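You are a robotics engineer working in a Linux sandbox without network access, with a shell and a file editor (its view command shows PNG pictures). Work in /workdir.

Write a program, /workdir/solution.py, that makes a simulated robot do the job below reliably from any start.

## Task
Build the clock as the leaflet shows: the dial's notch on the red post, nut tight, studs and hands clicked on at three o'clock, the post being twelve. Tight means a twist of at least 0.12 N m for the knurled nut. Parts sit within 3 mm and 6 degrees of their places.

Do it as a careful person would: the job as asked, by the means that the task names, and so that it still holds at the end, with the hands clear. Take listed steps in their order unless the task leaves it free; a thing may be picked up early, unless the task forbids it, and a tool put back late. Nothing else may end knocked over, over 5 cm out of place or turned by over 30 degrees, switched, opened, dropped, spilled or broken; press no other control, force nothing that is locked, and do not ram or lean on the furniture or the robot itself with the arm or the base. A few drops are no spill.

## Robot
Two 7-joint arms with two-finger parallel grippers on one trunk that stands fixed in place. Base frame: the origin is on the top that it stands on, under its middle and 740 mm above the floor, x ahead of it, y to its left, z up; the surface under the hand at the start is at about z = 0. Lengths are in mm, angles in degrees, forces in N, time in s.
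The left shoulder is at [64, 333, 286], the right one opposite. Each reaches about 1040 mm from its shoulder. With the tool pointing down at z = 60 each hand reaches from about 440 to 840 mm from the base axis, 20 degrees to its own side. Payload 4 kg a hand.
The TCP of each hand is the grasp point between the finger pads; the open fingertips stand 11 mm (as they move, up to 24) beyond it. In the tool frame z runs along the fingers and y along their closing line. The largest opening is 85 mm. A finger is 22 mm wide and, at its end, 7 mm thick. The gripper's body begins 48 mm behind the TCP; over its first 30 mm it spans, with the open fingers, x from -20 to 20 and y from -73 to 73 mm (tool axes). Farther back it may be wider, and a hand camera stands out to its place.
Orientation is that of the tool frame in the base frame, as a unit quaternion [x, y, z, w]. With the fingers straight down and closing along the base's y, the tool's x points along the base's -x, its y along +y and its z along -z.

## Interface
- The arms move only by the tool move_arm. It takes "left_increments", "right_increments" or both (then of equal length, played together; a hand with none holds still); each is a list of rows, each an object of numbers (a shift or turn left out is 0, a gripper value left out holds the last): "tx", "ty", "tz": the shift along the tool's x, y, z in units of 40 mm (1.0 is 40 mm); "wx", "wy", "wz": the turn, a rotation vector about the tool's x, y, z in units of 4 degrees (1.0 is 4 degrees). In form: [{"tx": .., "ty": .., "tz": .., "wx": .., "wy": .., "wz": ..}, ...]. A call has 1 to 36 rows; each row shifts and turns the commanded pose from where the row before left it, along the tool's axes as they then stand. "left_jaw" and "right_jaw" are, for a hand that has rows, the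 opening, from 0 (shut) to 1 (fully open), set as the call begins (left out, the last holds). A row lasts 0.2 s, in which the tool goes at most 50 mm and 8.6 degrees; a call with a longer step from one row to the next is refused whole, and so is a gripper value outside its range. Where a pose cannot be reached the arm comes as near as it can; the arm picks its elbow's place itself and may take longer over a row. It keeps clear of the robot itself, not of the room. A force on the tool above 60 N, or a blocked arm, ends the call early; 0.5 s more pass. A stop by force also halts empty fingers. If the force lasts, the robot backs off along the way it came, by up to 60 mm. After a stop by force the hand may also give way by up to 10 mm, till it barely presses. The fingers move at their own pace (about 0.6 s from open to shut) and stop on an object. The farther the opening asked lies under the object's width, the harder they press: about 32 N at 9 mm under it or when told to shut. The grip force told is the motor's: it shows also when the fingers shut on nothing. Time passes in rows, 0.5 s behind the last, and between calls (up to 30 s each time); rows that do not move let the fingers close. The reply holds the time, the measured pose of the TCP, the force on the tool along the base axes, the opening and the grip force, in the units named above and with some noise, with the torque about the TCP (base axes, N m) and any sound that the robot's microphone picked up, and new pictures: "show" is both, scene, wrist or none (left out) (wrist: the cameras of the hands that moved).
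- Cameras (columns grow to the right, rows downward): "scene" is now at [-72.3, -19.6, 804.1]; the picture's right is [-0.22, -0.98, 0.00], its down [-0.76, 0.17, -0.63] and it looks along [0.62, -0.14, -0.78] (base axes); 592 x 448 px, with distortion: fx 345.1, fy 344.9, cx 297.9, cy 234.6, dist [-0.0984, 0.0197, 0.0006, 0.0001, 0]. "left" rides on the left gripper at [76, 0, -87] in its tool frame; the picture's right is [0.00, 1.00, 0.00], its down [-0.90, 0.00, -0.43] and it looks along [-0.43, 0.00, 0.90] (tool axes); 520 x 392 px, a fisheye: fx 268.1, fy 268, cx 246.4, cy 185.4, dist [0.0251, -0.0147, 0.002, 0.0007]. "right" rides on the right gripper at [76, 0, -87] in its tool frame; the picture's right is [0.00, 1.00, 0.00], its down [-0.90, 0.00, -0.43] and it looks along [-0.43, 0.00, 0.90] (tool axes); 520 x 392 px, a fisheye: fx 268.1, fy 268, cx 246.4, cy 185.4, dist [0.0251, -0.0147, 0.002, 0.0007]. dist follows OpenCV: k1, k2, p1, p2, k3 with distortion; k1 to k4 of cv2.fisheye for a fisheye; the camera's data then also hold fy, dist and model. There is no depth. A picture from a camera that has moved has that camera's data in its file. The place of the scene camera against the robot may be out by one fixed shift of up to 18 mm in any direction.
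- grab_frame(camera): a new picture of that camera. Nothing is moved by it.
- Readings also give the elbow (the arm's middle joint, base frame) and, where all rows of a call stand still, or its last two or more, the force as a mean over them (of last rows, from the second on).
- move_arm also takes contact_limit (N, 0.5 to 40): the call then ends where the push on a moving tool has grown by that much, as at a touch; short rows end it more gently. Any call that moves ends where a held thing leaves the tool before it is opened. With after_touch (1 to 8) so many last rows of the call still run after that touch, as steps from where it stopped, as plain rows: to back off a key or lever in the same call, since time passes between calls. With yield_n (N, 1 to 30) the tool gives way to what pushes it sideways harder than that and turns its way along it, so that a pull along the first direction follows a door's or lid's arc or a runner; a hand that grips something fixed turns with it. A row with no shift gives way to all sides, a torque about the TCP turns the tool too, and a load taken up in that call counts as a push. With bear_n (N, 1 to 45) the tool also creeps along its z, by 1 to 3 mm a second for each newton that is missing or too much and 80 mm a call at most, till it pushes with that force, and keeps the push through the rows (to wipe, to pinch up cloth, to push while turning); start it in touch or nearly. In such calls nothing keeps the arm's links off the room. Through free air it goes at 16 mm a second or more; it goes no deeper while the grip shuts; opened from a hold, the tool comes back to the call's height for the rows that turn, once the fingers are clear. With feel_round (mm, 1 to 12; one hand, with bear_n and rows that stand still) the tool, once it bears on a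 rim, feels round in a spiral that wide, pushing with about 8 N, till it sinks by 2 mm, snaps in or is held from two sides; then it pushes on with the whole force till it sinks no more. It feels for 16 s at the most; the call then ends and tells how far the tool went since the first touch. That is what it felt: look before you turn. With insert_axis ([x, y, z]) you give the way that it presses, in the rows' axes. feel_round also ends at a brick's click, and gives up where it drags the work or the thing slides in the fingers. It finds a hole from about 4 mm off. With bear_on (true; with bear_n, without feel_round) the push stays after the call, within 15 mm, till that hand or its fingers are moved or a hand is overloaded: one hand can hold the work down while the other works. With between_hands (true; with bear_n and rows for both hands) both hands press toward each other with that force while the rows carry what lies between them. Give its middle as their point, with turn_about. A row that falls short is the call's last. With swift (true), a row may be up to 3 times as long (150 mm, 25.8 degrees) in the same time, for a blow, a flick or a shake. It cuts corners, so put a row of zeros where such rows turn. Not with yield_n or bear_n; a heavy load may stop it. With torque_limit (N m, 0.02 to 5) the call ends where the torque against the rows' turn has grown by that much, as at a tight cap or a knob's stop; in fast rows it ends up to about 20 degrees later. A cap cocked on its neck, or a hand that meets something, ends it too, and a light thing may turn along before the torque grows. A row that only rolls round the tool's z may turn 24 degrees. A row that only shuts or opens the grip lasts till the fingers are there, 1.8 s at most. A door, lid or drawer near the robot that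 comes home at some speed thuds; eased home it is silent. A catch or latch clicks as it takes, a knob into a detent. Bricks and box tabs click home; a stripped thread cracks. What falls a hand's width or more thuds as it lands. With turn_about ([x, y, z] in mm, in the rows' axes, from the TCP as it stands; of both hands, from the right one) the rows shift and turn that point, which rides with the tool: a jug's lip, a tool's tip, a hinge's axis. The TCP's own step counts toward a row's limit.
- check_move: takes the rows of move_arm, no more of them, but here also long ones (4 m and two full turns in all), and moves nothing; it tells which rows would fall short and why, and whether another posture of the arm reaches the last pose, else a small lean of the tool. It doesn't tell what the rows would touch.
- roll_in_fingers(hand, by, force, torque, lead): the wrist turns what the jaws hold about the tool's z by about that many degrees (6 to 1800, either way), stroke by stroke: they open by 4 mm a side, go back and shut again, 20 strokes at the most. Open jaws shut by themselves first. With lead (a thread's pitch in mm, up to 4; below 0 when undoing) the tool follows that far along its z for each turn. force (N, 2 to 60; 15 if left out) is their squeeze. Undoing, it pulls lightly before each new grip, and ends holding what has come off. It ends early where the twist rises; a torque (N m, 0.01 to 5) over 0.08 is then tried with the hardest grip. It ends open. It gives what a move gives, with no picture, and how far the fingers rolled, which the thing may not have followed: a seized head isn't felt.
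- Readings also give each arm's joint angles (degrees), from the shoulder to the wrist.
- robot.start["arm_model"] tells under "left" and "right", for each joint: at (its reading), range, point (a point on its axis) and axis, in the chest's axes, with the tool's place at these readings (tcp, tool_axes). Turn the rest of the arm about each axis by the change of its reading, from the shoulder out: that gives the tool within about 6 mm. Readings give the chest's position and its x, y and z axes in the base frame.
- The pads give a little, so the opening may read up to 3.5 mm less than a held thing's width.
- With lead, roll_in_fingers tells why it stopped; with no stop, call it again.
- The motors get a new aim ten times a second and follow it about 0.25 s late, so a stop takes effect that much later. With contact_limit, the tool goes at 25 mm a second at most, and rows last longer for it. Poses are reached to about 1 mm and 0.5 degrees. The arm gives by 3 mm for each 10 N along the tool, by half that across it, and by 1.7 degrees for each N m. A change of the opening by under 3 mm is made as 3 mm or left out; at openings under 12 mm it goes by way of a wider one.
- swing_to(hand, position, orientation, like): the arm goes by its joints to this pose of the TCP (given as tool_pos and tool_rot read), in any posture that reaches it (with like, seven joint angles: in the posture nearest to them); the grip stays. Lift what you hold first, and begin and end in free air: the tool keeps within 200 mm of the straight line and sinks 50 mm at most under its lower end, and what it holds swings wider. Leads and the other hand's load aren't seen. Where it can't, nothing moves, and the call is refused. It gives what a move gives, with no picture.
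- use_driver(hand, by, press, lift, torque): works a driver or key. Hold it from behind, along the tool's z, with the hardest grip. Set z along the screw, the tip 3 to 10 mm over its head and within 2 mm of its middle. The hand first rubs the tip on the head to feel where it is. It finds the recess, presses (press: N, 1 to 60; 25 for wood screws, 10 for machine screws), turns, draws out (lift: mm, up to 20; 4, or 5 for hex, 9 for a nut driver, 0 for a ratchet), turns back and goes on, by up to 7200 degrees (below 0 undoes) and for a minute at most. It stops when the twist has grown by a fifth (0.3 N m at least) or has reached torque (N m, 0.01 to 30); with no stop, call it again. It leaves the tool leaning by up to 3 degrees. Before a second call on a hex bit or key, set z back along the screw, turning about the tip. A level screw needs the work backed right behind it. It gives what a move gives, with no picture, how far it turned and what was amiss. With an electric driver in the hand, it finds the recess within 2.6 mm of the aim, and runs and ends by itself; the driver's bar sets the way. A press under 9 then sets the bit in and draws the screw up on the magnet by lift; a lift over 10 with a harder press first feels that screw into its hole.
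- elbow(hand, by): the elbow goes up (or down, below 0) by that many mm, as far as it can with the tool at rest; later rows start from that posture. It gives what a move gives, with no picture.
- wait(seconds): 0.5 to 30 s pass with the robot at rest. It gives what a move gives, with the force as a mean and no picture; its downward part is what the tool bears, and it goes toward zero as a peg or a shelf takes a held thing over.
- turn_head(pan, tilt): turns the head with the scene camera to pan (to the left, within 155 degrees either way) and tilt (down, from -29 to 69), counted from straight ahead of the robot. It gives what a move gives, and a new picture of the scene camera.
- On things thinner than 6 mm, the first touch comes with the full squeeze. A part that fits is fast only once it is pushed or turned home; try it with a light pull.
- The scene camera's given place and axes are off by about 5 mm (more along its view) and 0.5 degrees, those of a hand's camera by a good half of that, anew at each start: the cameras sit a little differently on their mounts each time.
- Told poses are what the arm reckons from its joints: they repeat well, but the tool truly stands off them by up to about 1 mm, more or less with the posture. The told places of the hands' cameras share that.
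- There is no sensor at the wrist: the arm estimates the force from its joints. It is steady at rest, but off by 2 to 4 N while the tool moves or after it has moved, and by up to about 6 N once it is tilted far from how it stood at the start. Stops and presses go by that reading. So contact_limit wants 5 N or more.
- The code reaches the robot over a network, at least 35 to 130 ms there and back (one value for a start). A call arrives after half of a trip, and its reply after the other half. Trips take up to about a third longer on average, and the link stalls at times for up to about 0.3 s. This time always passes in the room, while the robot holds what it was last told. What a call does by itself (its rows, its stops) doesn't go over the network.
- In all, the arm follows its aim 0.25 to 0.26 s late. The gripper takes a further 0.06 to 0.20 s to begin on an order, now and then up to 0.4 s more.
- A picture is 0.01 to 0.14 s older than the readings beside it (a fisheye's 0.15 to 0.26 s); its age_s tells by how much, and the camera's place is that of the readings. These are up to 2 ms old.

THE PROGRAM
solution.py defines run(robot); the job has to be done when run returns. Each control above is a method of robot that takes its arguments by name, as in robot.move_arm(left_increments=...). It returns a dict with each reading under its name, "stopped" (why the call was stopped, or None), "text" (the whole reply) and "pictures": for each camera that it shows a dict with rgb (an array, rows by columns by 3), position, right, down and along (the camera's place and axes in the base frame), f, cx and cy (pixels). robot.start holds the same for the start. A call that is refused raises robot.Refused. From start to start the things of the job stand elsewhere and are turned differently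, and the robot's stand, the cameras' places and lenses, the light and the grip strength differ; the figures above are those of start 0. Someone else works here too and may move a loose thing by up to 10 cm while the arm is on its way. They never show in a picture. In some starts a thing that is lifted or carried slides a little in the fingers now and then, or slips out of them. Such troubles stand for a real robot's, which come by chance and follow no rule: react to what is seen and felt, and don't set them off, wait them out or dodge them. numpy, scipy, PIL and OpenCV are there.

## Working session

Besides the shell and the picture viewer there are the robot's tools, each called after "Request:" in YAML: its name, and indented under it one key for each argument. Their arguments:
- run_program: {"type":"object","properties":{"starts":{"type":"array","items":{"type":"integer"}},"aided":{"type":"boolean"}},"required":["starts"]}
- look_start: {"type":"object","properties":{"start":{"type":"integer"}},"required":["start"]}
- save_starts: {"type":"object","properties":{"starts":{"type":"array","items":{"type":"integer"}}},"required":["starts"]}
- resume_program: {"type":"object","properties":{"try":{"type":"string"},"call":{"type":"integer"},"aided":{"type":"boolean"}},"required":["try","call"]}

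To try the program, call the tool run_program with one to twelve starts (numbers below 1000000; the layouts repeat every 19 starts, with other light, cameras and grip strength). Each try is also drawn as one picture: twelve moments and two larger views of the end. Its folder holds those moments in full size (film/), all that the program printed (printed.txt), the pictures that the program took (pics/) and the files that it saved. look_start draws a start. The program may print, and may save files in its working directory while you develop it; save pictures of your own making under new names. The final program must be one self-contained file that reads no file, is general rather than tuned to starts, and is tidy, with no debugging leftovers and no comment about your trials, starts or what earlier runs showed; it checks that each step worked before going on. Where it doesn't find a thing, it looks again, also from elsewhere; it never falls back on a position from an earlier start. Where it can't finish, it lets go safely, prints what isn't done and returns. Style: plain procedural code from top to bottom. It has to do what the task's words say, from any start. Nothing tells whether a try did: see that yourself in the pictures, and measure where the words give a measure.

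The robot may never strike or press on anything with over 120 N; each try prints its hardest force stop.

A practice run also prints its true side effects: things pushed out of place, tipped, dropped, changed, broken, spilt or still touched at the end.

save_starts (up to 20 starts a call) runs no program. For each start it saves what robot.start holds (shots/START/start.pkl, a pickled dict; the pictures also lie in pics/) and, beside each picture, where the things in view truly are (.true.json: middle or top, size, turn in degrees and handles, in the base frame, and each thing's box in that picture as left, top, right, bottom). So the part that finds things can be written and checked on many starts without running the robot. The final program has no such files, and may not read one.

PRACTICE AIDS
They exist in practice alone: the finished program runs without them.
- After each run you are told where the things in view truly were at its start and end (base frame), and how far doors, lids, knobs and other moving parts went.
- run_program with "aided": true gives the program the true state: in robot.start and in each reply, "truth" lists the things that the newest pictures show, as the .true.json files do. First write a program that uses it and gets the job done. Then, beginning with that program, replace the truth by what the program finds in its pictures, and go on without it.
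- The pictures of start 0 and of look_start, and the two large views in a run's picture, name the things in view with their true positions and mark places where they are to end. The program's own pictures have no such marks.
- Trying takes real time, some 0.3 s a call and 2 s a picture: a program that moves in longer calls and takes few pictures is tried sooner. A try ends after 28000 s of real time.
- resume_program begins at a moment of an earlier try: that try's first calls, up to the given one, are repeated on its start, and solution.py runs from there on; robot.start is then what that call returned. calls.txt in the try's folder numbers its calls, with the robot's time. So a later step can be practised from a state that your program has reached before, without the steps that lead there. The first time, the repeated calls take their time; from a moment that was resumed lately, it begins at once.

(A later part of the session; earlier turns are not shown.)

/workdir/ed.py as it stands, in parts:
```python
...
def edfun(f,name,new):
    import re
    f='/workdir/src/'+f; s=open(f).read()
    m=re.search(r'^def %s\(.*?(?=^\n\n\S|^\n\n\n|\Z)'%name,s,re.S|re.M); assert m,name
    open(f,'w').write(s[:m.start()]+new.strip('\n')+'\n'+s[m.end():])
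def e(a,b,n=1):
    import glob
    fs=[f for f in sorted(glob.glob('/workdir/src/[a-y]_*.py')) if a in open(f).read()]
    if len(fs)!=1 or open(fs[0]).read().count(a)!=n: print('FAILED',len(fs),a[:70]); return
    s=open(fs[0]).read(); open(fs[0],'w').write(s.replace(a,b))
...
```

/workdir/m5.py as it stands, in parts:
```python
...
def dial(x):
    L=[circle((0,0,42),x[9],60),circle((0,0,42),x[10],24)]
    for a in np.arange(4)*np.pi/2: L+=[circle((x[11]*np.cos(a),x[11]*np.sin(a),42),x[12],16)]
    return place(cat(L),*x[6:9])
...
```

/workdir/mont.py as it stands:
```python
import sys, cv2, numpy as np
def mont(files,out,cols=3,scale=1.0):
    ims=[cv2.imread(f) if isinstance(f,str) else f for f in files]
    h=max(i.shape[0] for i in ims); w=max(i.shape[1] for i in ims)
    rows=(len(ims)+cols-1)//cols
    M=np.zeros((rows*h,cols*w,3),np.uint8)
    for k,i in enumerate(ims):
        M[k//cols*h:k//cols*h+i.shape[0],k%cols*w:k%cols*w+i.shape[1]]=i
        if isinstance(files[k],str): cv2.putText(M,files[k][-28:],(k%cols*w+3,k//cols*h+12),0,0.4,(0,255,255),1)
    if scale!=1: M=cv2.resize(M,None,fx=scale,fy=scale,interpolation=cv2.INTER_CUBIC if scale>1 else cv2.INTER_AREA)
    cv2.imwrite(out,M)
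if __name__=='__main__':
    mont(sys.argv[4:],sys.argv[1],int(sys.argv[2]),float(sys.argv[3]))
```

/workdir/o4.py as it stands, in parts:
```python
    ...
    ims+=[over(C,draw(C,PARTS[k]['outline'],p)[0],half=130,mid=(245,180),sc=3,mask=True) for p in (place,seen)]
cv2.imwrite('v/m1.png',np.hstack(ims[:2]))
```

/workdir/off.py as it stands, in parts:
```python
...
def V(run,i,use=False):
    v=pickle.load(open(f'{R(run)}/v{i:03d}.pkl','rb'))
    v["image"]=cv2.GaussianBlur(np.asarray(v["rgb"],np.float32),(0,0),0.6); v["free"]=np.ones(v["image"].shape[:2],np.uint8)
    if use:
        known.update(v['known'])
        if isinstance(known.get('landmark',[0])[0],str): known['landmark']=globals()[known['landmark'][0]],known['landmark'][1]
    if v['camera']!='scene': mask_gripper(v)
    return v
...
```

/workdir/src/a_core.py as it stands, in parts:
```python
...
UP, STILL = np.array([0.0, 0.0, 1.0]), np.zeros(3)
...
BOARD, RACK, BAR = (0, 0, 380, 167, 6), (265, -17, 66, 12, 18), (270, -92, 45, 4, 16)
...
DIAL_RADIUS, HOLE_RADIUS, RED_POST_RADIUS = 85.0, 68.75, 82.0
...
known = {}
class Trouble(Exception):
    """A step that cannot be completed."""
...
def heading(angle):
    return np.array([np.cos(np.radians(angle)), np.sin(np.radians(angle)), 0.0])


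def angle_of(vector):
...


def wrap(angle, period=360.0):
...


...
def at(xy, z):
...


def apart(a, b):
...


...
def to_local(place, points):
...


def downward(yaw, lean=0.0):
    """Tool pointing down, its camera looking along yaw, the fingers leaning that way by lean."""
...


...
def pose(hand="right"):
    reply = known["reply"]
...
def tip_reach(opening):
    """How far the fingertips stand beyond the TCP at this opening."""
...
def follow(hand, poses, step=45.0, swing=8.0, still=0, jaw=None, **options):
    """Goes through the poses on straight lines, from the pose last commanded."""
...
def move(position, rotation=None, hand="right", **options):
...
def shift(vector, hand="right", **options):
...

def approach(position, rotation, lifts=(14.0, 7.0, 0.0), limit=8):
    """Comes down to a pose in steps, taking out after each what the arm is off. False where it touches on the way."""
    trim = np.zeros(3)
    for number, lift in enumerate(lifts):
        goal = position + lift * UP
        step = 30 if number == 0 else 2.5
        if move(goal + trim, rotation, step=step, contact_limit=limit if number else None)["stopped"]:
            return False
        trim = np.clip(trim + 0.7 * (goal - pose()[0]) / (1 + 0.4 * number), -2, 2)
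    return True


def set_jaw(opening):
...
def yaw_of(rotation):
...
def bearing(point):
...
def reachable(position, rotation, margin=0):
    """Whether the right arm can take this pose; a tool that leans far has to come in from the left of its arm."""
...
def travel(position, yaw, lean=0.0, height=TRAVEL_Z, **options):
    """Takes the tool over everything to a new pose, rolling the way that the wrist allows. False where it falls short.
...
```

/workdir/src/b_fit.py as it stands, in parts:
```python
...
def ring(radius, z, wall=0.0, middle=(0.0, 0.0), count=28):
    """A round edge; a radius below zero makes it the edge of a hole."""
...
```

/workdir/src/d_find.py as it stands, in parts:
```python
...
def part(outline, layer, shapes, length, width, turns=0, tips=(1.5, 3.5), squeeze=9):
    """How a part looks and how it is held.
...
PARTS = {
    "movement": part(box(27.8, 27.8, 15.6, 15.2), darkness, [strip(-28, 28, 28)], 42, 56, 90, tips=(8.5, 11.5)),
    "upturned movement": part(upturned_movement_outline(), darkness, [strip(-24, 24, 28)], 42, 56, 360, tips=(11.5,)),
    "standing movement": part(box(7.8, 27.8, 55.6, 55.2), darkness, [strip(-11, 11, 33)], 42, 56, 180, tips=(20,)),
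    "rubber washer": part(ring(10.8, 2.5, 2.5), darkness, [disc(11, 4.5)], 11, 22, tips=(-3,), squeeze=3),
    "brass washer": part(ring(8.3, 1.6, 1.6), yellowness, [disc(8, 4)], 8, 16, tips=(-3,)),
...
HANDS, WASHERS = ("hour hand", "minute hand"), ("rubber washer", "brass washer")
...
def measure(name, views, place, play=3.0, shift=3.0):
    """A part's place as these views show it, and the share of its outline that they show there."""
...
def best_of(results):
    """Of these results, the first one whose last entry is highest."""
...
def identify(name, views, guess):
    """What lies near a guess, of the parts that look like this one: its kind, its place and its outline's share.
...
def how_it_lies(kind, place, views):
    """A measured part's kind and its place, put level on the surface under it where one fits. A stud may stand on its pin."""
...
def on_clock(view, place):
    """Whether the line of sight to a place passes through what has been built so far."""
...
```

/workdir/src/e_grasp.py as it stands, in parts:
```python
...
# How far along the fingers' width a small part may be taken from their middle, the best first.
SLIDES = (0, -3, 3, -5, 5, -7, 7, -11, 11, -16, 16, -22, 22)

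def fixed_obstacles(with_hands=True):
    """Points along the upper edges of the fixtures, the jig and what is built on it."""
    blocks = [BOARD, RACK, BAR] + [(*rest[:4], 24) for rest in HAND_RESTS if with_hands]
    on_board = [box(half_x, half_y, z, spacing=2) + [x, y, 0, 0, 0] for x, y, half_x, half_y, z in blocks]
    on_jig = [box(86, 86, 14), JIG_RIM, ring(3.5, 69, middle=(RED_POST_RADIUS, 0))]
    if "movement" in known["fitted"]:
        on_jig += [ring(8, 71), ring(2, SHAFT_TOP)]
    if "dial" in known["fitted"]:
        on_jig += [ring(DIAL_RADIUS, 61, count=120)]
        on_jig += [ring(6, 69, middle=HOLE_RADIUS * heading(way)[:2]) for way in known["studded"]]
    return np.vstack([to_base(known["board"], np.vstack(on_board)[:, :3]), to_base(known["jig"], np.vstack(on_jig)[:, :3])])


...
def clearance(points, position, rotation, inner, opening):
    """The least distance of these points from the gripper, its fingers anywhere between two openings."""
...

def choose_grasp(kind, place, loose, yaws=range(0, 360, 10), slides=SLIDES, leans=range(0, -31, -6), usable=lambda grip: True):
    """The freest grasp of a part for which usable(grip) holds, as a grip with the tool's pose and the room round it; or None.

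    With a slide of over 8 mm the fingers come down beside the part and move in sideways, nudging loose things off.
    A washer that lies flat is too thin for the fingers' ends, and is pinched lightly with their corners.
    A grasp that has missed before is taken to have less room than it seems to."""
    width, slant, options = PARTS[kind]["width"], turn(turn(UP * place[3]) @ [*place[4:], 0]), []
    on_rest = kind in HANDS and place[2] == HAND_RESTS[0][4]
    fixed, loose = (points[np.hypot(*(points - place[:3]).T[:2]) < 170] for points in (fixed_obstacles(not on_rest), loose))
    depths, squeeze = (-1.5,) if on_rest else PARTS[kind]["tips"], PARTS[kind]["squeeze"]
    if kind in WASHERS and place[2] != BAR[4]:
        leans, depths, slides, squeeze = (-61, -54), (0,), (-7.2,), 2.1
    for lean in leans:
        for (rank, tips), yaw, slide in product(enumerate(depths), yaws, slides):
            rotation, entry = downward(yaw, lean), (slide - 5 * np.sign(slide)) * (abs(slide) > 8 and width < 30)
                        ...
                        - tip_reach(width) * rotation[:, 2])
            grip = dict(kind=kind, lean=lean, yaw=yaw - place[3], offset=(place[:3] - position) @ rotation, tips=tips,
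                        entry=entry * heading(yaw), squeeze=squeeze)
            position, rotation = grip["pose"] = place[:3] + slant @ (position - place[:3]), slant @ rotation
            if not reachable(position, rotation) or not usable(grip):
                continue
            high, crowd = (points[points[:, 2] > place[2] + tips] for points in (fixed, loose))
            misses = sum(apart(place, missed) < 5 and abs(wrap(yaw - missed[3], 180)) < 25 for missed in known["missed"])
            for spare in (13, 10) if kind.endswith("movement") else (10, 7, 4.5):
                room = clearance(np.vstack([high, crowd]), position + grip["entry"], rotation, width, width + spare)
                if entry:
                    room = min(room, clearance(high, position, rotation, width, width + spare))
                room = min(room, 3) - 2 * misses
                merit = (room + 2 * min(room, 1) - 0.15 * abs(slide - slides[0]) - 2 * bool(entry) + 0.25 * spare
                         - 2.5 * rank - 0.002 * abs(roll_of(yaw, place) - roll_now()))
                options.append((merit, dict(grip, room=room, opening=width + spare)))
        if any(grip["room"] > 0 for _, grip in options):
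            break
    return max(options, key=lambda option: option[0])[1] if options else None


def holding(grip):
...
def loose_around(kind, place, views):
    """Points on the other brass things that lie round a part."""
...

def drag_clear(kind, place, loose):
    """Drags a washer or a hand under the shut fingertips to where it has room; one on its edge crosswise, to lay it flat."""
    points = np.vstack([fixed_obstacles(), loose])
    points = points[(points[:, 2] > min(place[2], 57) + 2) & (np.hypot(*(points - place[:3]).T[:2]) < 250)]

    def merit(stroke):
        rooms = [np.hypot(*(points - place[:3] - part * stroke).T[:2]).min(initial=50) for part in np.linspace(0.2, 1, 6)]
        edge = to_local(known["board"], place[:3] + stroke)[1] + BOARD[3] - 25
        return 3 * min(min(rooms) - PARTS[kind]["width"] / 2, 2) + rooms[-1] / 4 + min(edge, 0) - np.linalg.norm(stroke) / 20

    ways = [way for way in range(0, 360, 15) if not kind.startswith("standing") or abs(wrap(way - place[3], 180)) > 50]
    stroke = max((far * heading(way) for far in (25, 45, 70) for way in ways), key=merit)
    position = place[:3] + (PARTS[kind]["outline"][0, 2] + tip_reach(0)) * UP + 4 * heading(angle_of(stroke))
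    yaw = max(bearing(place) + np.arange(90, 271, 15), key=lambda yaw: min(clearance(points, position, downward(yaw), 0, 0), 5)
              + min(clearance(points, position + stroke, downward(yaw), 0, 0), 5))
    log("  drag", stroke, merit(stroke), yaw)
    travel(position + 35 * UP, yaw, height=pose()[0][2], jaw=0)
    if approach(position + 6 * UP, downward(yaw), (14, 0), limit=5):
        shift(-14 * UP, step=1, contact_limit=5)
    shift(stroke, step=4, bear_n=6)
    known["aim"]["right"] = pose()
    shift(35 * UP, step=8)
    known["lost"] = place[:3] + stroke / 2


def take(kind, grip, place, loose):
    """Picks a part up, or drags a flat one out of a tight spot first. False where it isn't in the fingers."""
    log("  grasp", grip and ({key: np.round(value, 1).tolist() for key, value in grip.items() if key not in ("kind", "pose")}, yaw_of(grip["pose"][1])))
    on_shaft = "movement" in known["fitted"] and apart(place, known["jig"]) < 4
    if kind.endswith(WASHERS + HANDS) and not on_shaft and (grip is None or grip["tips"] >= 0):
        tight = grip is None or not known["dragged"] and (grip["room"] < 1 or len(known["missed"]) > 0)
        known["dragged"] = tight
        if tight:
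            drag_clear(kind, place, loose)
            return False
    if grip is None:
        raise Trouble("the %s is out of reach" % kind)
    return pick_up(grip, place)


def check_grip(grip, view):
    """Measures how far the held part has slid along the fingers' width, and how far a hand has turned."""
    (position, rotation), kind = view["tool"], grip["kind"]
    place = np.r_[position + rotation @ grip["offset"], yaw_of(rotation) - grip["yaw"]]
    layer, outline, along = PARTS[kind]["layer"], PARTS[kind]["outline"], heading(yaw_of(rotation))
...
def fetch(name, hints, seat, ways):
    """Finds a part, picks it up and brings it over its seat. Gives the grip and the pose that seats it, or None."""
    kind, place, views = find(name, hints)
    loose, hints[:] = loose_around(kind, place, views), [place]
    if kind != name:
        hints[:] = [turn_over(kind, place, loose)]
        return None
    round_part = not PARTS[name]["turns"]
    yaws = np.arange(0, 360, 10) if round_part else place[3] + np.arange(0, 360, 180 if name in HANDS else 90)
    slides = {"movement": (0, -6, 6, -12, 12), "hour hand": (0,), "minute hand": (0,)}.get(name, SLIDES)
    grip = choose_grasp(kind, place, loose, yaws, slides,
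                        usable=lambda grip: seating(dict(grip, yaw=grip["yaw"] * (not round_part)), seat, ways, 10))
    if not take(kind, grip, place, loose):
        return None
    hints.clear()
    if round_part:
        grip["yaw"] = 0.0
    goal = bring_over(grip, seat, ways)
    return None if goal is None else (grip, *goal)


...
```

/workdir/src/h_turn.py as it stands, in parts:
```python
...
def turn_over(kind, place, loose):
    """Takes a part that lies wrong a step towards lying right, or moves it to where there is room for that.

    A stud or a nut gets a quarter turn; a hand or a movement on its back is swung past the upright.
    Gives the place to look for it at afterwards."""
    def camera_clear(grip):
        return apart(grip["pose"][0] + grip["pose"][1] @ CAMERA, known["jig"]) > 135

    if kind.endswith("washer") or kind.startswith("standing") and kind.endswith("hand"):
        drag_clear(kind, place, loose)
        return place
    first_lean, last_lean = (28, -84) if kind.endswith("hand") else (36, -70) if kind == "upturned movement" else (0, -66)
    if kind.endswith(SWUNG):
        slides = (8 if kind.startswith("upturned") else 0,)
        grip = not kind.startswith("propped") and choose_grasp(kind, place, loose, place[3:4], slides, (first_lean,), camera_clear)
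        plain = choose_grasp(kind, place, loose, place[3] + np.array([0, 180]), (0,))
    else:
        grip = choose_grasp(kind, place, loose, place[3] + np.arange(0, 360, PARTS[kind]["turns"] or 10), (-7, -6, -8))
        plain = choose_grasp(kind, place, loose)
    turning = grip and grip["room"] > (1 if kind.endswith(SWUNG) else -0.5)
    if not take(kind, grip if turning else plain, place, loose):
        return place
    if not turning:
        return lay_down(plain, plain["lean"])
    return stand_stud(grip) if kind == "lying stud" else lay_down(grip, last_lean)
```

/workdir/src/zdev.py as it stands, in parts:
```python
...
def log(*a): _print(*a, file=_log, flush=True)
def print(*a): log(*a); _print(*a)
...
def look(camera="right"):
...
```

```bash
cd /workdir && grep -v "^   \[" runs/078_start216/log.txt | grep -v candidates | cut -c1-200 | sed -n 36,110p; grep -o "^pic [0-9]*\|clock movement \[[^]]*\] y[^ ]* t[0-9]*" runs/078_start216/truth.txt | tr '\n' ' ' | sed 's/pic/\npic/g' | awk '{k=$5 $6 $7; if (k!=p) print; p=k}' | tail -12
```

```text
  grasp ({'lean': 0, 'yaw': 310.0, 'offset': [-5.0, 0.0, 21.2], 'tips': -3, 'entry': [-7.1, 8.4, -0.0], 'squeeze': 9, 'room': 3.0, 'opening': 26}, np.float64(-50.00000000000001))
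  last look [0.02 0.48 0.   0.   0.   0.  ] 0.42857142857142855
  in hand brass washer [-0.05  0.  ] 0.42857142857142855 true 0.00974761721976032
  track [ 0.02  0.54  0.   -0.26] 0.7936507936507936
  threaded to 70.38692074964162 [ 0.18 -0.44  9.39]
  track [ 0.76  0.34  0.   -0.22] 0.8412698412698413
  pressed to [0.86 0.07 1.  ] [-4.1 -0.3  9.2] False
  pressed to [ 0.16  0.27 -0.49] [-3.8 -0.7  5.7] False
  washer step 1.491605907278199
== mark brass_washer call 184
  found nut [ 713.21 -300.6     5.45    0.  ] 0.875
  grasp ({'lean': 0, 'yaw': 210.0, 'offset': [0.0, 0.0, 25.7], 'tips': 1.5, 'entry': [-0.0, -0.0, 0.0], 'squeeze': 9, 'room': 3, 'opening': 26}, np.float64(-150.0))
  last look [0.09 0.08 0.   0.   0.   0.  ] 0.35714285714285715
  in hand nut [0.41 0.  ] 0.5 true 1.0699243366178806
  track [0.05 0.02 0.   0.79] 0.75
  threaded to 68.40056135923872 [-0.49 -0.04  5.8 ]
  track [-0.1  -0.05  0.   -0.58] 0.819672131147541
  height nut top [0.46 0.55 6.74 0.  ] 0.8928571428571429
  track [ 0.07 -0.13  0.   -0.14] 0.8253968253968254
  track [-1.    0.92  0.    0.91] 0.8253968253968254
  track [ 0.33 -1.31  0.   -0.6 ] 0.8253968253968254
  track [-0.35  1.93  0.    1.12] 0.8095238095238095
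  height nut top [ 0.09 -0.34 -0.19  0.  ] 0.8928571428571429
== mark nut call 231
  found stud [ 615.03 -150.68   10.7     0.  ] 1.0
  grasp ({'lean': 0, 'yaw': 230.0, 'offset': [0.0, 0.0, 25.8], 'tips': 1.5, 'entry': [-0.0, -0.0, 0.0], 'squeeze': 9, 'room': 3, 'opening': 22}, np.float64(-130.00000000000003))
  last look [0.26 0.64 0.   0.   0.   0.  ] 0.8214285714285714
  in hand stud [0.83 0.  ] 0.42857142857142855 true 1.8097431328340639
  track [ 0.03  0.31  0.   -0.12] 0.8225806451612904
  lowered to [ 0.13 -0.26  1.9 ]
  pushed to [ 0.73  0.04 -1.2 ] [-5.2 -0.2 15.6] True
  found stud [ 535.57 -246.07   11.11    0.  ] 0.7857142857142857
  grasp ({'lean': -6, 'yaw': 220.0, 'offset': [2.7, 0.0, 27.2], 'tips': 1.5, 'entry': [-0.0, -0.0, 0.0], 'squeeze': 9, 'room': 3, 'opening': 22}, np.float64(-140.0))
  last look [-0.13  0.2   0.    0.    0.    0.  ] 0.8571428571428571
  in hand stud [-0.04  0.  ] 0.6428571428571429 true 0.728641815585964
  track [-0.35 -0.37  0.    0.8 ] 0.8484848484848485
  lowered to [ 0.17 -0.61  2.67]
  pushed to [-0.13 -0.91 -0.63] [-2.7 -1.4 15.4] True
  found stud [ 540.25 -104.97   10.67    0.  ] 0.8214285714285714
  grasp ({'lean': -6, 'yaw': 230.0, 'offset': [-0.3, -0.0, 26.9], 'tips': 1.5, 'entry': [-0.0, -0.0, 0.0], 'squeeze': 9, 'room': 3, 'opening': 22}, np.float64(-130.00000000000003))
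  last look [0.12 0.35 0.   0.   0.   0.  ] 0.75
  found stud [ 594.05 -271.33   17.81    0.  ] 1.0
  grasp ({'lean': -6, 'yaw': 220.0, 'offset': [-0.3, 0.0, 26.9], 'tips': 1.5, 'entry': [-0.0, -0.0, 0.0], 'squeeze': 9, 'room': 3, 'opening': 22}, np.float64(-140.0))
  last look [0.1  0.12 0.   0.   0.   0.  ] 1.0
  in hand stud [-0.25  0.  ] 0.42857142857142855 true 0.8375090652579644
  track [0.08 0.82 0.   0.3 ] 0.8484848484848485
  lowered to [ 0.01 -0.21  2.1 ]
  pushed to [ 0.61  0.09 -1.1 ] [-4.7 -1.4 16.2] True
  found pin-up stud [ 666.58 -366.8     6.43    0.  ] 0.875
  grasp ({'lean': -18, 'yaw': 140.0, 'offset': [2.6, -0.0, 32.4], 'tips': 3.5, 'entry': [-8.4, 7.1, 0.0], 'squeeze': 9, 'room': 1.4, 'opening': 22}, np.float64(-220.0))
  last look [ 0.19 -0.44  0.    0.    0.    0.  ] 0.5
  found pin-up stud [ 666.85 -366.87    4.1     0.  ] 0.5892857142857143
  grasp ({'lean': -18, 'yaw': 110.0, 'offset': [4.5, 0.0, 33.0], 'tips': 3.5, 'entry': [-0.0, 0.0, 0.0], 'squeeze': 9, 'room': 0.6, 'opening': 16.5}, np.float64(-250.00000000000003))
  last look [ 0.8  -0.15  0.    0.    0.    0.  ] 0.34782608695652173
  found stud [ 669.11 -368.72   -4.98    0.  ] 0.21428571428571427
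  found nut [ 682.14 -407.36   26.31    0.  ] 0.14285714285714285
  found stud [ 634.18 -205.58    6.52    0.  ] 0.35714285714285715
  found lying stud [ 760.67 -367.89   50.18  314.24] 0.3064516129032258
  found lying stud [ 527.08 -317.38    6.38  129.19] 0.45161290322580644
  grasp ({'lean': -30, 'yaw': -19.2, 'offset': [2.6, 0.0, 33.9], 'tips': 1.5, 'entry': [-0.0, 0.0, 0.0], 'squeeze': 9, 'room': -2.1, 'opening': 22}, np.float64(-250.00000000000003))
  last look [ 0.03 -0.35  0.   -9.63  0.    0.  ] 0.41935483870967744
  found lying stud [ 531.08 -314.69    8.72  133.56] 0.41935483870967744
  grasp ({'lean': -24, 'yaw': 16.4, 'offset': [4.0, -0.0, 32.6], 'tips': 1.5, 'entry': [-0.0, 0.0, 0.0], 'squeeze': 9, 'room': -3.2, 'opening': 22}, np.float64(-210.0))
  last look [-0.49  0.99  0.   -0.43  0.    0.  ] 0.3870967741935484
  found lying stud [ 531.72 -313.94    6.57  130.96] 0.41935483870967744
  grasp ({'lean': -30, 'yaw': 169.0, 'offset': [2.6, 0.0, 33.9], 'tips': 1.5, 'entry': [0.0, -0.0, 0.0], 'squeeze': 9, 'room': -3.3, 'opening': 22}, np.float64(-59.999999999999986))
  last look [-0.88  0.25  0.    1.3   0.    0.  ] 0.3870967741935484
  found lying stud [ 531.61 -313.91    7.82  132.2 ] 0.3387096774193548
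  found stud [ 668.98 -368.66   -5.59    0.  ] 0.19642857142857142
  found nut [ 682.1  -406.48   26.39    0.  ] 0.19642857142857142
  found stud [ 634.55 -205.52    7.37    0.  ] 0.32142857142857145
  found lying stud [ 551.57 -340.37    3.92   67.96] 0.3709677419354839
  found stud [ 765.02 -372.76   -1.52    0.  ] 0.21428571428571427
  found lying stud [ 481.88 -338.81   19.63   56.31] 0.1774193548387097
  found stud [ 711.41 -496.91   67.2     0.  ] 0.9464285714285714
pic 48 clock movement [712.0, -452.0, 60.0] y134.0 t0 
pic 49 clock movement [712.0, -451.0, 60.0] y134.0 t0 
pic 62 clock movement [712.0, -450.0, 60.0] y134.0 t0 
pic 75 clock movement [718.0, -436.0, 83.0] y140.0 t28 
pic 76 clock movement [720.0, -439.0, 67.0] y143.0 t5 
pic 78 clock movement [719.0, -432.0, 82.0] y144.0 t25 
pic 79 clock movement [736.0, -434.0, 67.0] y158.0 t0 
pic 124 clock movement [569.0, -263.0, 99.0] y-159.0 t1 
pic 125 clock movement [647.0, -336.0, 99.0] y-166.0 t1 
pic 126 clock movement [617.0, -394.0, 234.0] y-132.0 t1 
pic 127 clock movement [729.0, -341.0, 233.0] y158.0 t1 
pic 128 clock movement [629.0, -520.0, 234.0] y-63.0 t1 
```

```bash
cd /workdir && awk '/found pin-up stud \[ 666.58/{f=1} f{print; n++} n>34{exit}' runs/078_start216/log.txt | cut -c1-210; cat > o5.py <<'E'
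from off import *
import sys
run=sys.argv[1]
ims=[V(run,int(i))['rgb'][:,:,::-1] for i in sys.argv[2:]]
for im,i in zip(ims,sys.argv[2:]): pass
ims=[cv2.putText(np.ascontiguousarray(im),i,(5,18),0,0.6,(0,255,255),1) for im,i in zip(ims,sys.argv[2:])]
cv2.imwrite('v/m1.png',np.vstack([np.hstack((ims+[ims[0]*0]*3)[i:i+3]) for i in range(0,len(ims),3)]))
E
python o5.py 078_start216 72 73 74 75 76 77
```

```text
  found pin-up stud [ 666.58 -366.8     6.43    0.  ] 0.875
  grasp ({'lean': -18, 'yaw': 140.0, 'offset': [2.6, -0.0, 32.4], 'tips': 3.5, 'entry': [-8.4, 7.1, 0.0], 'squeeze': 9, 'room': 1.4, 'opening': 22}, np.float64(-220.0))
   [343] t661 {right: 13, right_jaw: 0.26} p[657.9, -357.7, 70.3] e[0.9 1.1 2.3] F[-1.5, -1.3, 3.9] g23.2/0.0  
   [344] pic 75 right ['pick_up', 'take']
  last look [ 0.19 -0.44  0.    0.    0.    0.  ] 0.5
   [345] t662 {right: 1} p[647.9, -352.7, 47.8] e[-0.8 -0.8 -2.2] F[-1.0, -2.2, 0.8] g22.4/0.1  
   [346] t663 {right: 3, cl: 6} p[649.0, -352.3, 42.7] e[-0.2 -0.9 -1.9] F[-0.5, -3.5, -0.3] g22.4/0.1  
   [347] t664 {right: 3, cl: 6} p[648.2, -352.0, 35.9] e[-0.8 -0.8 -1.8] F[-1.5, -2.5, -0.6] g22.4/0.0  
   [348] t666 {right: 6, cl: 8} p[656.9, -359.2, 36.1] e[-0.6 -1.  -1.6] F[-2.1, -1.6, -0.8] g22.4/0.1  
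   [349] t668 {right: 3, right_jaw: 0.04} p[656.8, -359.6, 36.7] e[-0.7 -1.4 -1. ] F[-2.8, -1.5, 2.2] g4.0/32.0  
   [350] t669 {right: 3, right_jaw: 0.26} p[657.0, -359.8, 35.8] e[-0.5 -1.6 -1.9] F[-1.7, -0.6, -1.4] g22.0/0.2  
   [351] t671 {right: 5} p[656.8, -358.9, 70.0] e[-0.7 -0.7 -1.7] F[-0.3, -2.0, -1.6] g22.0/0.1  
   [352] t676 {right: 21, right_jaw: 1.0} p[635.8, -437.7, 117.8] e[-0.5 -1.2 -2.2] F[-1.5, 1.0, -1.2] g85.2/0.0  
   [353] pic 76 right ['close_views', 'find']
   [354] t677 {right: 5} p[666.4, -366.7, 119.5] e[-0.2  0.1 -0.5] F[-0.1, -2.3, -1.6] g85.2/0.1  
   [355] pic 77 right ['close_views', 'find']
  found pin-up stud [ 666.85 -366.87    4.1     0.  ] 0.5892857142857143
  grasp ({'lean': -18, 'yaw': 110.0, 'offset': [4.5, 0.0, 33.0], 'tips': 3.5, 'entry': [-0.0, 0.0, 0.0], 'squeeze': 9, 'room': 0.6, 'opening': 16.5}, np.float64(-250.00000000000003))
   [356] t684 {right: 24, right_jaw: 0.19} p[662.5, -353.8, 68.6] e[ 0.6 -0.6  0.6] F[-3.2, -1.9, 0.5] g16.4/0.1  
   [357] pic 78 right ['pick_up', 'take']
  last look [ 0.8  -0.15  0.    0.    0.    0.  ] 0.34782608695652173
   [358] t685 {right: 1} p[661.6, -353.0, 49.7] e[-0.7  0.3 -0.3] F[-1.5, -2.4, 0.1] g16.4/0.1  
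   [359] t686 {right: 3, cl: 6} p[662.0, -353.1, 42.8] e[-0.8  0.4 -0.4] F[-1.2, -0.6, 0.6] g16.4/0.1  
   [360] t687 {right: 3, cl: 6} p[662.1, -353.4, 35.8] e[-0.8  0.2 -0.5] F[-2.8, -1.6, 0.7] g16.4/0.0  
   [361] t689 {right: 3, right_jaw: 0.04} p[662.1, -353.4, 35.7] e[-0.8  0.2 -0.6] F[-2.8, -1.0, 0.4] g4.0/33.0  
   [362] t690 {right: 3, right_jaw: 0.19} p[662.1, -353.3, 35.7] e[-0.8  0.3 -0.6] F[-2.6, -0.9, 0.3] g16.8/0.1  
   [363] t692 {right: 5} p[662.4, -352.9, 70.6] e[-0.5  0.7  0.3] F[-2.7, -2.1, -2.3] g16.8/0.0  
   [364] t694 {right: 8, right_jaw: 1.0} p[644.2, -293.6, 120.0] e[-1.   0.4  0. ] F[-0.2, -1.5, 2.0] g85.2/0.1  
   [365] pic 79 right ['close_views', 'find']
   [366] t696 {right: 4} p[666.7, -366.7, 119.8] e[-0.1  0.2 -0.2] F[-1.1, -1.9, -0.7] g85.2/0.0  
   [367] pic 80 right ['close_views', 'find']
  found stud [ 669.11 -368.72   -4.98    0.  ] 0.21428571428571427
   [368] t700 {right: 19, right_jaw: 1.0} p[572.2, -237.6, 190.8] e[-0.1 -0.2  0.8] F[-2.2, -2.5, -0.5] g85.2/0.1  
   [369] pic 81 right ['look_out', 'guesses']
  candidates stud [(0.4, [91.0, -4.0, 10.0]), (0.08, [63.0, 27.0, 10.0]), (0.07, [230.0, -92.0, 10.0]), (0.07, [308.0, -92.0, 10.0]), (0.05, [203.0, -24.0, 10.0]), (0.05, [193.0, 108.0, 10.0])]
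```

View /workdir/v/m1.png

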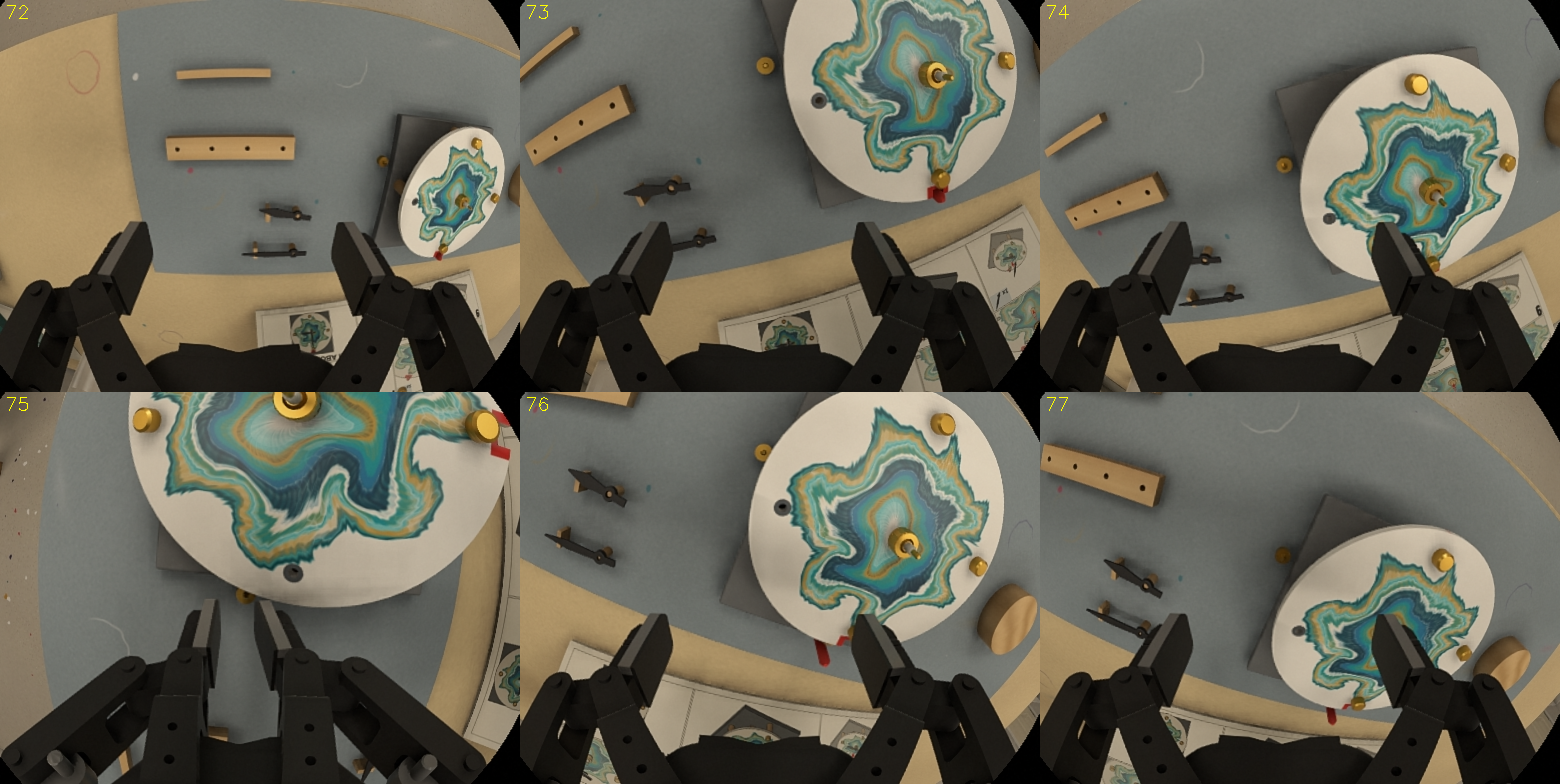

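```bash
cd /workdir && cat > o6.py <<'E'
from off import *
A,B=V('078_start216',73),V('078_start216',74,True)
print(known['jig'],known['studded'],known['missed'])
kind,place,share=identify('stud',[A,B],at(B['tool'][0],6))
kind,place=how_it_lies(kind,place,[A,B]); print(kind,place,to_local(known['jig'],place[:3]))
loose=loose_around(kind,place,[A,B]); print(len(loose), np.sort(np.hypot(*(loose-place[:3]).T[:2]))[:5])
roll_now=lambda:180
def show(g): print(g and {k:np.round(v,1).tolist() for k,v in g.items() if k not in('pose','kind')})
for lean in range(0,-31,-6):
    t=time.time(); show(choose_grasp(kind,place,loose,leans=(lean,))); 
    show(choose_grasp(kind,place,loose[:0],yaws=range(120,150,2),leans=(lean,)))
E
python o6.py
```

```text
[ 712.32 -449.04    0.    225.54] [0, 90, 180] []
pin-up stud [ 666.58 -366.8     6.      0.      0.      0.  ] [-26.65 -90.25   6.  ]
2 [8.6 8.6]Traceback (most recent call last):
  File "/workdir/o6.py", line 10, in <module>
    t=time.time(); show(choose_grasp(kind,place,loose,leans=(lean,)));
                        ~~~~~~~~~~~~^^^^^^^^^^^^^^^^^^^^^^^^^^^^^^^^
  File "/workdir/src/e_grasp.py", line 72, in choose_grasp
    - 2.5 * rank - 0.002 * abs(roll_of(yaw, place) - roll_now()))
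                                                     ~~~~~~~~^^
  File "/workdir/src/a_core.py", line 181, in roll_now
    rough = known["reply"]["right_joint angles"][6] + 170
            ~~~~~^^^^^^^^^
KeyError: 'reply'
```

```bash
cd /workdir && sed -i 's/^loose=loose_around/roll_now=lambda:180\nloose=loose_around/' o6.py && sed -i '1s/.*/exec(open("off.py").read())/' o6.py && python o6.py
```

```text
[ 712.32 -449.04    0.    225.54] [0, 90, 180] []
pin-up stud [ 666.58 -366.8     6.      0.      0.      0.  ] [-26.65 -90.25   6.  ]
2 [8.6 8.6]
{'lean': 0, 'yaw': 120.0, 'offset': [7.0, -0.0, 25.8], 'tips': 1.5, 'entry': [-0.0, 0.0, 0.0], 'squeeze': 9, 'room': -3.4, 'opening': 22}
{'lean': 0, 'yaw': 120.0, 'offset': [7.0, -0.0, 25.8], 'tips': 1.5, 'entry': [-0.0, 0.0, 0.0], 'squeeze': 9, 'room': -3.4, 'opening': 22}
{'lean': -6, 'yaw': 130.0, 'offset': [6.7, -0.0, 27.7], 'tips': 1.5, 'entry': [-0.0, 0.0, 0.0], 'squeeze': 9, 'room': -2.3, 'opening': 22}
{'lean': -6, 'yaw': 130.0, 'offset': [6.7, -0.0, 27.7], 'tips': 1.5, 'entry': [-0.0, 0.0, 0.0], 'squeeze': 9, 'room': -0.5, 'opening': 19}
{'lean': -12, 'yaw': 130.0, 'offset': [6.1, -0.0, 29.5], 'tips': 1.5, 'entry': [-0.0, 0.0, 0.0], 'squeeze': 9, 'room': -2.3, 'opening': 22}
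{'lean': -12, 'yaw': 136.0, 'offset': [6.1, 0.0, 29.5], 'tips': 1.5, 'entry': [-0.0, 0.0, 0.0], 'squeeze': 9, 'room': 0.7, 'opening': 22}
{'lean': -18, 'yaw': 140.0, 'offset': [2.6, -0.0, 32.4], 'tips': 3.5, 'entry': [-8.4, 7.1, 0.0], 'squeeze': 9, 'room': 1.4, 'opening': 22}
{'lean': -18, 'yaw': 136.0, 'offset': [4.5, 0.0, 33.0], 'tips': 3.5, 'entry': [-0.0, 0.0, 0.0], 'squeeze': 9, 'room': 2.4, 'opening': 22}
{'lean': -24, 'yaw': 140.0, 'offset': [2.1, -0.0, 31.8], 'tips': 1.5, 'entry': [-4.6, 3.9, 0.0], 'squeeze': 9, 'room': 1.3, 'opening': 22}
{'lean': -24, 'yaw': 136.0, 'offset': [4.0, 0.0, 32.6], 'tips': 1.5, 'entry': [-0.0, 0.0, 0.0], 'squeeze': 9, 'room': 2.7, 'opening': 22}
{'lean': -30, 'yaw': 140.0, 'offset': [0.8, 0.0, 32.9], 'tips': 1.5, 'entry': [-8.4, 7.1, 0.0], 'squeeze': 9, 'room': 3, 'opening': 22}
{'lean': -30, 'yaw': 140.0, 'offset': [0.8, 0.0, 32.9], 'tips': 1.5, 'entry': [-0.0, 0.0, 0.0], 'squeeze': 9, 'room': 3, 'opening': 22}
```

```bash
cd /workdir && cat > p4.py <<'E'
from ed import *
e('''def approach(position, rotation, lifts=(14.0, 7.0, 0.0), limit=8):''','''def approach(position, rotation, lifts=(14.0, 7.0, 0.0), limit=8, up=UP):''')
e('''        goal = position + lift * UP
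        step = 30''','''        goal = position + lift * up
        step = 30''')
e('''SLIDES = (0, -3, 3, -5, 5, -7, 7, -11, 11, -16, 16, -22, 22)''','''SLIDES = (0, -3, 3, -5, 5, -7, 7, -8, 8, -11, 11, -16, 16, -22, 22)''')
e('''    """Points along the upper edges of the fixtures, the jig and what is built on it."""''','''    """Points along the upper edges of the fixtures, the jig and what is built on it. The dial tips easily, so it gets a margin."""''')
e('''[ring(DIAL_RADIUS, 61, count=120)]''','''[ring(DIAL_RADIUS + 4, 61, count=120)]''')
e('''def choose_grasp(kind, place, loose, yaws=range(0, 360, 10), slides''','''def choose_grasp(kind, place, loose, yaws=None, slides''')
e('''    A grasp that has missed before is taken to have less room than it seems to."""
''','''    A grasp that has missed before, or whose slanting fingers end too high on the part, counts as having less room."""
    yaws = known["board"][3] + np.arange(0, 360, 10) if yaws is None else yaws
''')
e('''            for spare in (13, 10) if kind.endswith("movement")''','''            shallow = tips + (11 - np.sign(lean) * (slide - entry)) * np.sin(np.radians(abs(lean))) - max(PARTS[kind]["tips"]) - 2
            for spare in (13, 10) if kind.endswith("movement")''')
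e('''                room = min(room, 3) - 2 * misses
''','''                room = min(room, 3) - 2 * misses - max(shallow, 0) * (lean > -45)
''')
edfun('e_grasp.py','pick_up','''def come_over(position, yaw, lean, rotation, opening):
    """Brings the tool to 32 mm over a pose. It comes along its fingers, which may have to pass under the dial.

    Gives the way back for each mm of height, and the height from which the tool is free."""
    up = rotation[:, 2] / rotation[2, 2] if -45 < lean <= 0 else UP
    rise = max(100 - position[2], 32) if apart(position, known["jig"]) < 150 else 32
    travel(position + rise * up, yaw, lean, height=pose()[0][2], jaw=opening)
    if rise > 32:
        move(position + 32 * up, step=15, still=2)
    return up, rise


def pick_up(grip, place):
    """Takes a part as planned, after a last look at it. False where it has moved or didn't come along.

    The look counts for nothing where it shows the part from below, or where the dial is in the way."""
    kind, (position, rotation), part = grip["kind"], grip["pose"], PARTS[grip["kind"]]
    up, rise = come_over(position, yaw_of(rotation), grip["lean"], rotation, grip["opening"])
    view = look()
    hidden = grip["lean"] > 30 or "dial" in known["fitted"] and place[2] < 50 and on_clock(view, place)
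    seen, share = (place, 1.0) if hidden else measure(kind, [view], place, 0.0)
    log("  last look", seen - place, share)
    if share < 0.24 or apart(seen, place) > max(2.5, part["width"] / 14):
        shift((rise - 32) * up, step=15)
        return False
    error = at(seen - place, 0) / 2
    resting = grip["tips"] == 0
    if approach(position + error + grip["entry"] + resting * 3 * UP, rotation, limit=6, up=up) and grip["entry"].any():
        shift(-grip["entry"], step=2, contact_limit=8)
    if resting:
        if shift(-5.5 * UP, step=0.8, contact_limit=5)["stopped"]:
            shift(-UP, still=1)
    if pose()[0][2] < position[2] + (4.5 if kind.startswith("propped") else 2.5):
        grip["offset"] = (place[:3] + error - pose()[0]) @ pose()[1] * [1, 0, 1]
        set_jaw(part["width"] - grip["squeeze"])
    if not holding(grip):
        set_jaw(grip["opening"])
    here, rotation = known["aim"]["right"]
    follow("right", [(here + 6 * UP + lift * up, rotation) for lift in (0, rise - 4)], step=8)
    known["missed"] = [] if holding(grip) else known["missed"] + [np.r_[place[:3], yaw_of(rotation)]]
    return holding(grip)
''')
edfun('e_grasp.py','drag_clear','''def drag_clear(kind, place, loose):
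    """Drags a small part under the shut fingertips to where it has room; a hand on its edge crosswise, to lay it flat.

    Where the upright gripper has no room, it leans and presses with the fingertips' corner."""
    points = np.vstack([fixed_obstacles(), loose])
    points = points[(points[:, 2] > min(place[2], 57) + 2) & (np.hypot(*(points - place[:3]).T[:2]) < 250)]

    def merit(stroke):
        rooms = [np.hypot(*(points - place[:3] - part * stroke).T[:2]).min(initial=50) for part in np.linspace(0.2, 1, 6)]
        edge = to_local(known["board"], place[:3] + stroke)[1] + BOARD[3] - 25
        return 3 * min(min(rooms) - PARTS[kind]["width"] / 2, 2) + rooms[-1] / 4 + min(edge, 0) - np.linalg.norm(stroke) / 20

    ways = [way for way in range(0, 360, 15) if not kind.startswith("standing") or abs(wrap(way - place[3], 180)) > 50]
    stroke = max((far * heading(way) for far in (25, 45, 70) for way in ways), key=merit)
    height = 2 * PARTS[kind]["outline"][0, 2] if kind.startswith("lying") else PARTS[kind]["outline"][0, 2]
    top, options = place[:3] + height * UP + 4 * heading(angle_of(stroke)) * (not kind.endswith(("stud", "nut"))), []
    for yaw, lean in product(bearing(place) + np.arange(75, 286, 15), (0, -35)):
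        rotation = downward(yaw, lean)
        position = top + rotation @ [11 * bool(lean), 0, -tip_reach(0)]
        room = sum(min(clearance(points, position + end, rotation, 0, 0), 5) for end in (STILL, stroke))
        options.append((position, yaw, lean, rotation, room - 4 * bool(lean) + 100 * reachable(position, rotation)))
    position, yaw, lean, rotation, _ = best_of(options)
    log("  drag", stroke, merit(stroke), yaw, lean, _)
    up, rise = come_over(position, yaw, lean, rotation, 0)
    if approach(position + 7 * up, rotation, (14, 0), limit=5, up=up):
        move(position, step=1, contact_limit=5)["stopped"] or shift(-8 * UP, step=1, contact_limit=5)
    shift(stroke, step=4, bear_n=6)
    known["aim"]["right"] = pose()
    shift((rise + 3) * up, step=8)
    known["lost"] = place[:3] + stroke / 2
''')
edfun('e_grasp.py','take','''def take(kind, grip, place, loose):
    """Picks a part up, or drags it out of a tight spot first. False where it isn't in the fingers.

    A flat part is dragged as soon as it is cramped or has been missed, a stud or the nut only when both are so."""
    log("  grasp", grip and ({key: np.round(value, 1).tolist() for key, value in grip.items() if key not in ("kind", "pose")}, yaw_of(grip["pose"][1])))
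    cramped, missed = grip is None or grip["room"] < 1, len(known["missed"]) > 0
    on_shaft = "movement" in known["fitted"] and apart(place, known["jig"]) < 4
    if kind.endswith(WASHERS + HANDS):
        stuck = not on_shaft and (grip is None or grip["tips"] >= 0) and (cramped or missed)
    else:
        stuck = not kind.endswith("movement") and place[2] < 16 and cramped and missed
    known["dragged"] = stuck and (grip is None or not known["dragged"])
    if known["dragged"]:
        drag_clear(kind, place, loose)
        return False
    if grip is None:
        raise Trouble("the %s is out of reach" % kind)
    return pick_up(grip, place)
''')
e('''    yaws = np.arange(0, 360, 10) if round_part else place[3] + np.arange(0, 360, 180 if name in HANDS else 90)''',
'''    yaws = None if round_part else place[3] + np.arange(0, 360, 180 if name in HANDS else 90)''')
e('''        grip = choose_grasp(kind, place, loose, place[3] + np.arange(0, 360, PARTS[kind]["turns"] or 10), (-7, -6, -8))''',
'''        yaws = place[3] + np.arange(0, 360, PARTS[kind]["turns"]) if PARTS[kind]["turns"] else None
        grip = choose_grasp(kind, place, loose, yaws, (-7, -6, -8))''')
E
python p4.py && python - <<'E'
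import re
s=open('/workdir/src/e_grasp.py').read()
s=s.replace('''    if approach(position + 7 * up, rotation, (14, 0), limit=5, up=up):
        move(position, step=1, contact_limit=5)["stopped"] or shift(-8 * UP, step=1, contact_limit=5)
''','''    if approach(position + 6 * UP, rotation, (14, 0), limit=5, up=up):
        shift(-14 * UP, step=1, contact_limit=5)
''')
open('/workdir/src/e_grasp.py','w').write(s)
E
python o6.py
```

```text
[ 712.32 -449.04    0.    225.54] [0, 90, 180] []
pin-up stud [ 666.58 -366.8     6.      0.      0.      0.  ] [-26.65 -90.25   6.  ]
2 [8.6 8.6]
{'lean': 0, 'yaw': 204.2, 'offset': [-8.0, 0.0, 27.8], 'tips': 3.5, 'entry': [-0.0, -0.0, 0.0], 'squeeze': 9, 'room': -0.8, 'opening': 22}
{'lean': 0, 'yaw': 120.0, 'offset': [8.0, 0.0, 25.8], 'tips': 1.5, 'entry': [-0.0, 0.0, 0.0], 'squeeze': 9, 'room': -5.7, 'opening': 22}
{'lean': -6, 'yaw': 384.2, 'offset': [2.7, 0.0, 27.2], 'tips': 1.5, 'entry': [0.0, 0.0, 0.0], 'squeeze': 9, 'room': -0.6, 'opening': 22}
{'lean': -6, 'yaw': 122.0, 'offset': [7.7, 0.0, 27.8], 'tips': 1.5, 'entry': [-0.0, 0.0, 0.0], 'squeeze': 9, 'room': -1.3, 'opening': 19}
{'lean': -12, 'yaw': 374.2, 'offset': [6.1, -0.0, 29.5], 'tips': 1.5, 'entry': [0.0, 0.0, 0.0], 'squeeze': 9, 'room': 0.4, 'opening': 22}
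{'lean': -12, 'yaw': 132.0, 'offset': [7.0, -0.0, 29.7], 'tips': 1.5, 'entry': [-0.0, 0.0, 0.0], 'squeeze': 9, 'room': 0.9, 'opening': 22}
{'lean': -18, 'yaw': 384.2, 'offset': [-8.8, 0.0, 28.7], 'tips': 3.5, 'entry': [0.0, 0.0, 0.0], 'squeeze': 9, 'room': -0.6, 'opening': 22}
{'lean': -18, 'yaw': 136.0, 'offset': [6.1, 0.0, 31.4], 'tips': 1.5, 'entry': [-0.0, 0.0, 0.0], 'squeeze': 9, 'room': -0.4, 'opening': 22}
{'lean': -24, 'yaw': 134.2, 'offset': [2.1, 0.0, 31.8], 'tips': 1.5, 'entry': [-7.7, 7.9, 0.0], 'squeeze': 9, 'room': -0.8, 'opening': 22}
{'lean': -24, 'yaw': 136.0, 'offset': [-2.4, -0.0, 29.8], 'tips': 1.5, 'entry': [-0.0, 0.0, 0.0], 'squeeze': 9, 'room': -0.6, 'opening': 22}
{'lean': -30, 'yaw': 134.2, 'offset': [0.8, 0.0, 32.9], 'tips': 1.5, 'entry': [-7.7, 7.9, 0.0], 'squeeze': 9, 'room': -1.0, 'opening': 22}
{'lean': -30, 'yaw': 136.0, 'offset': [-3.5, -0.0, 30.4], 'tips': 1.5, 'entry': [-0.0, 0.0, 0.0], 'squeeze': 9, 'room': -0.3, 'opening': 22}
```

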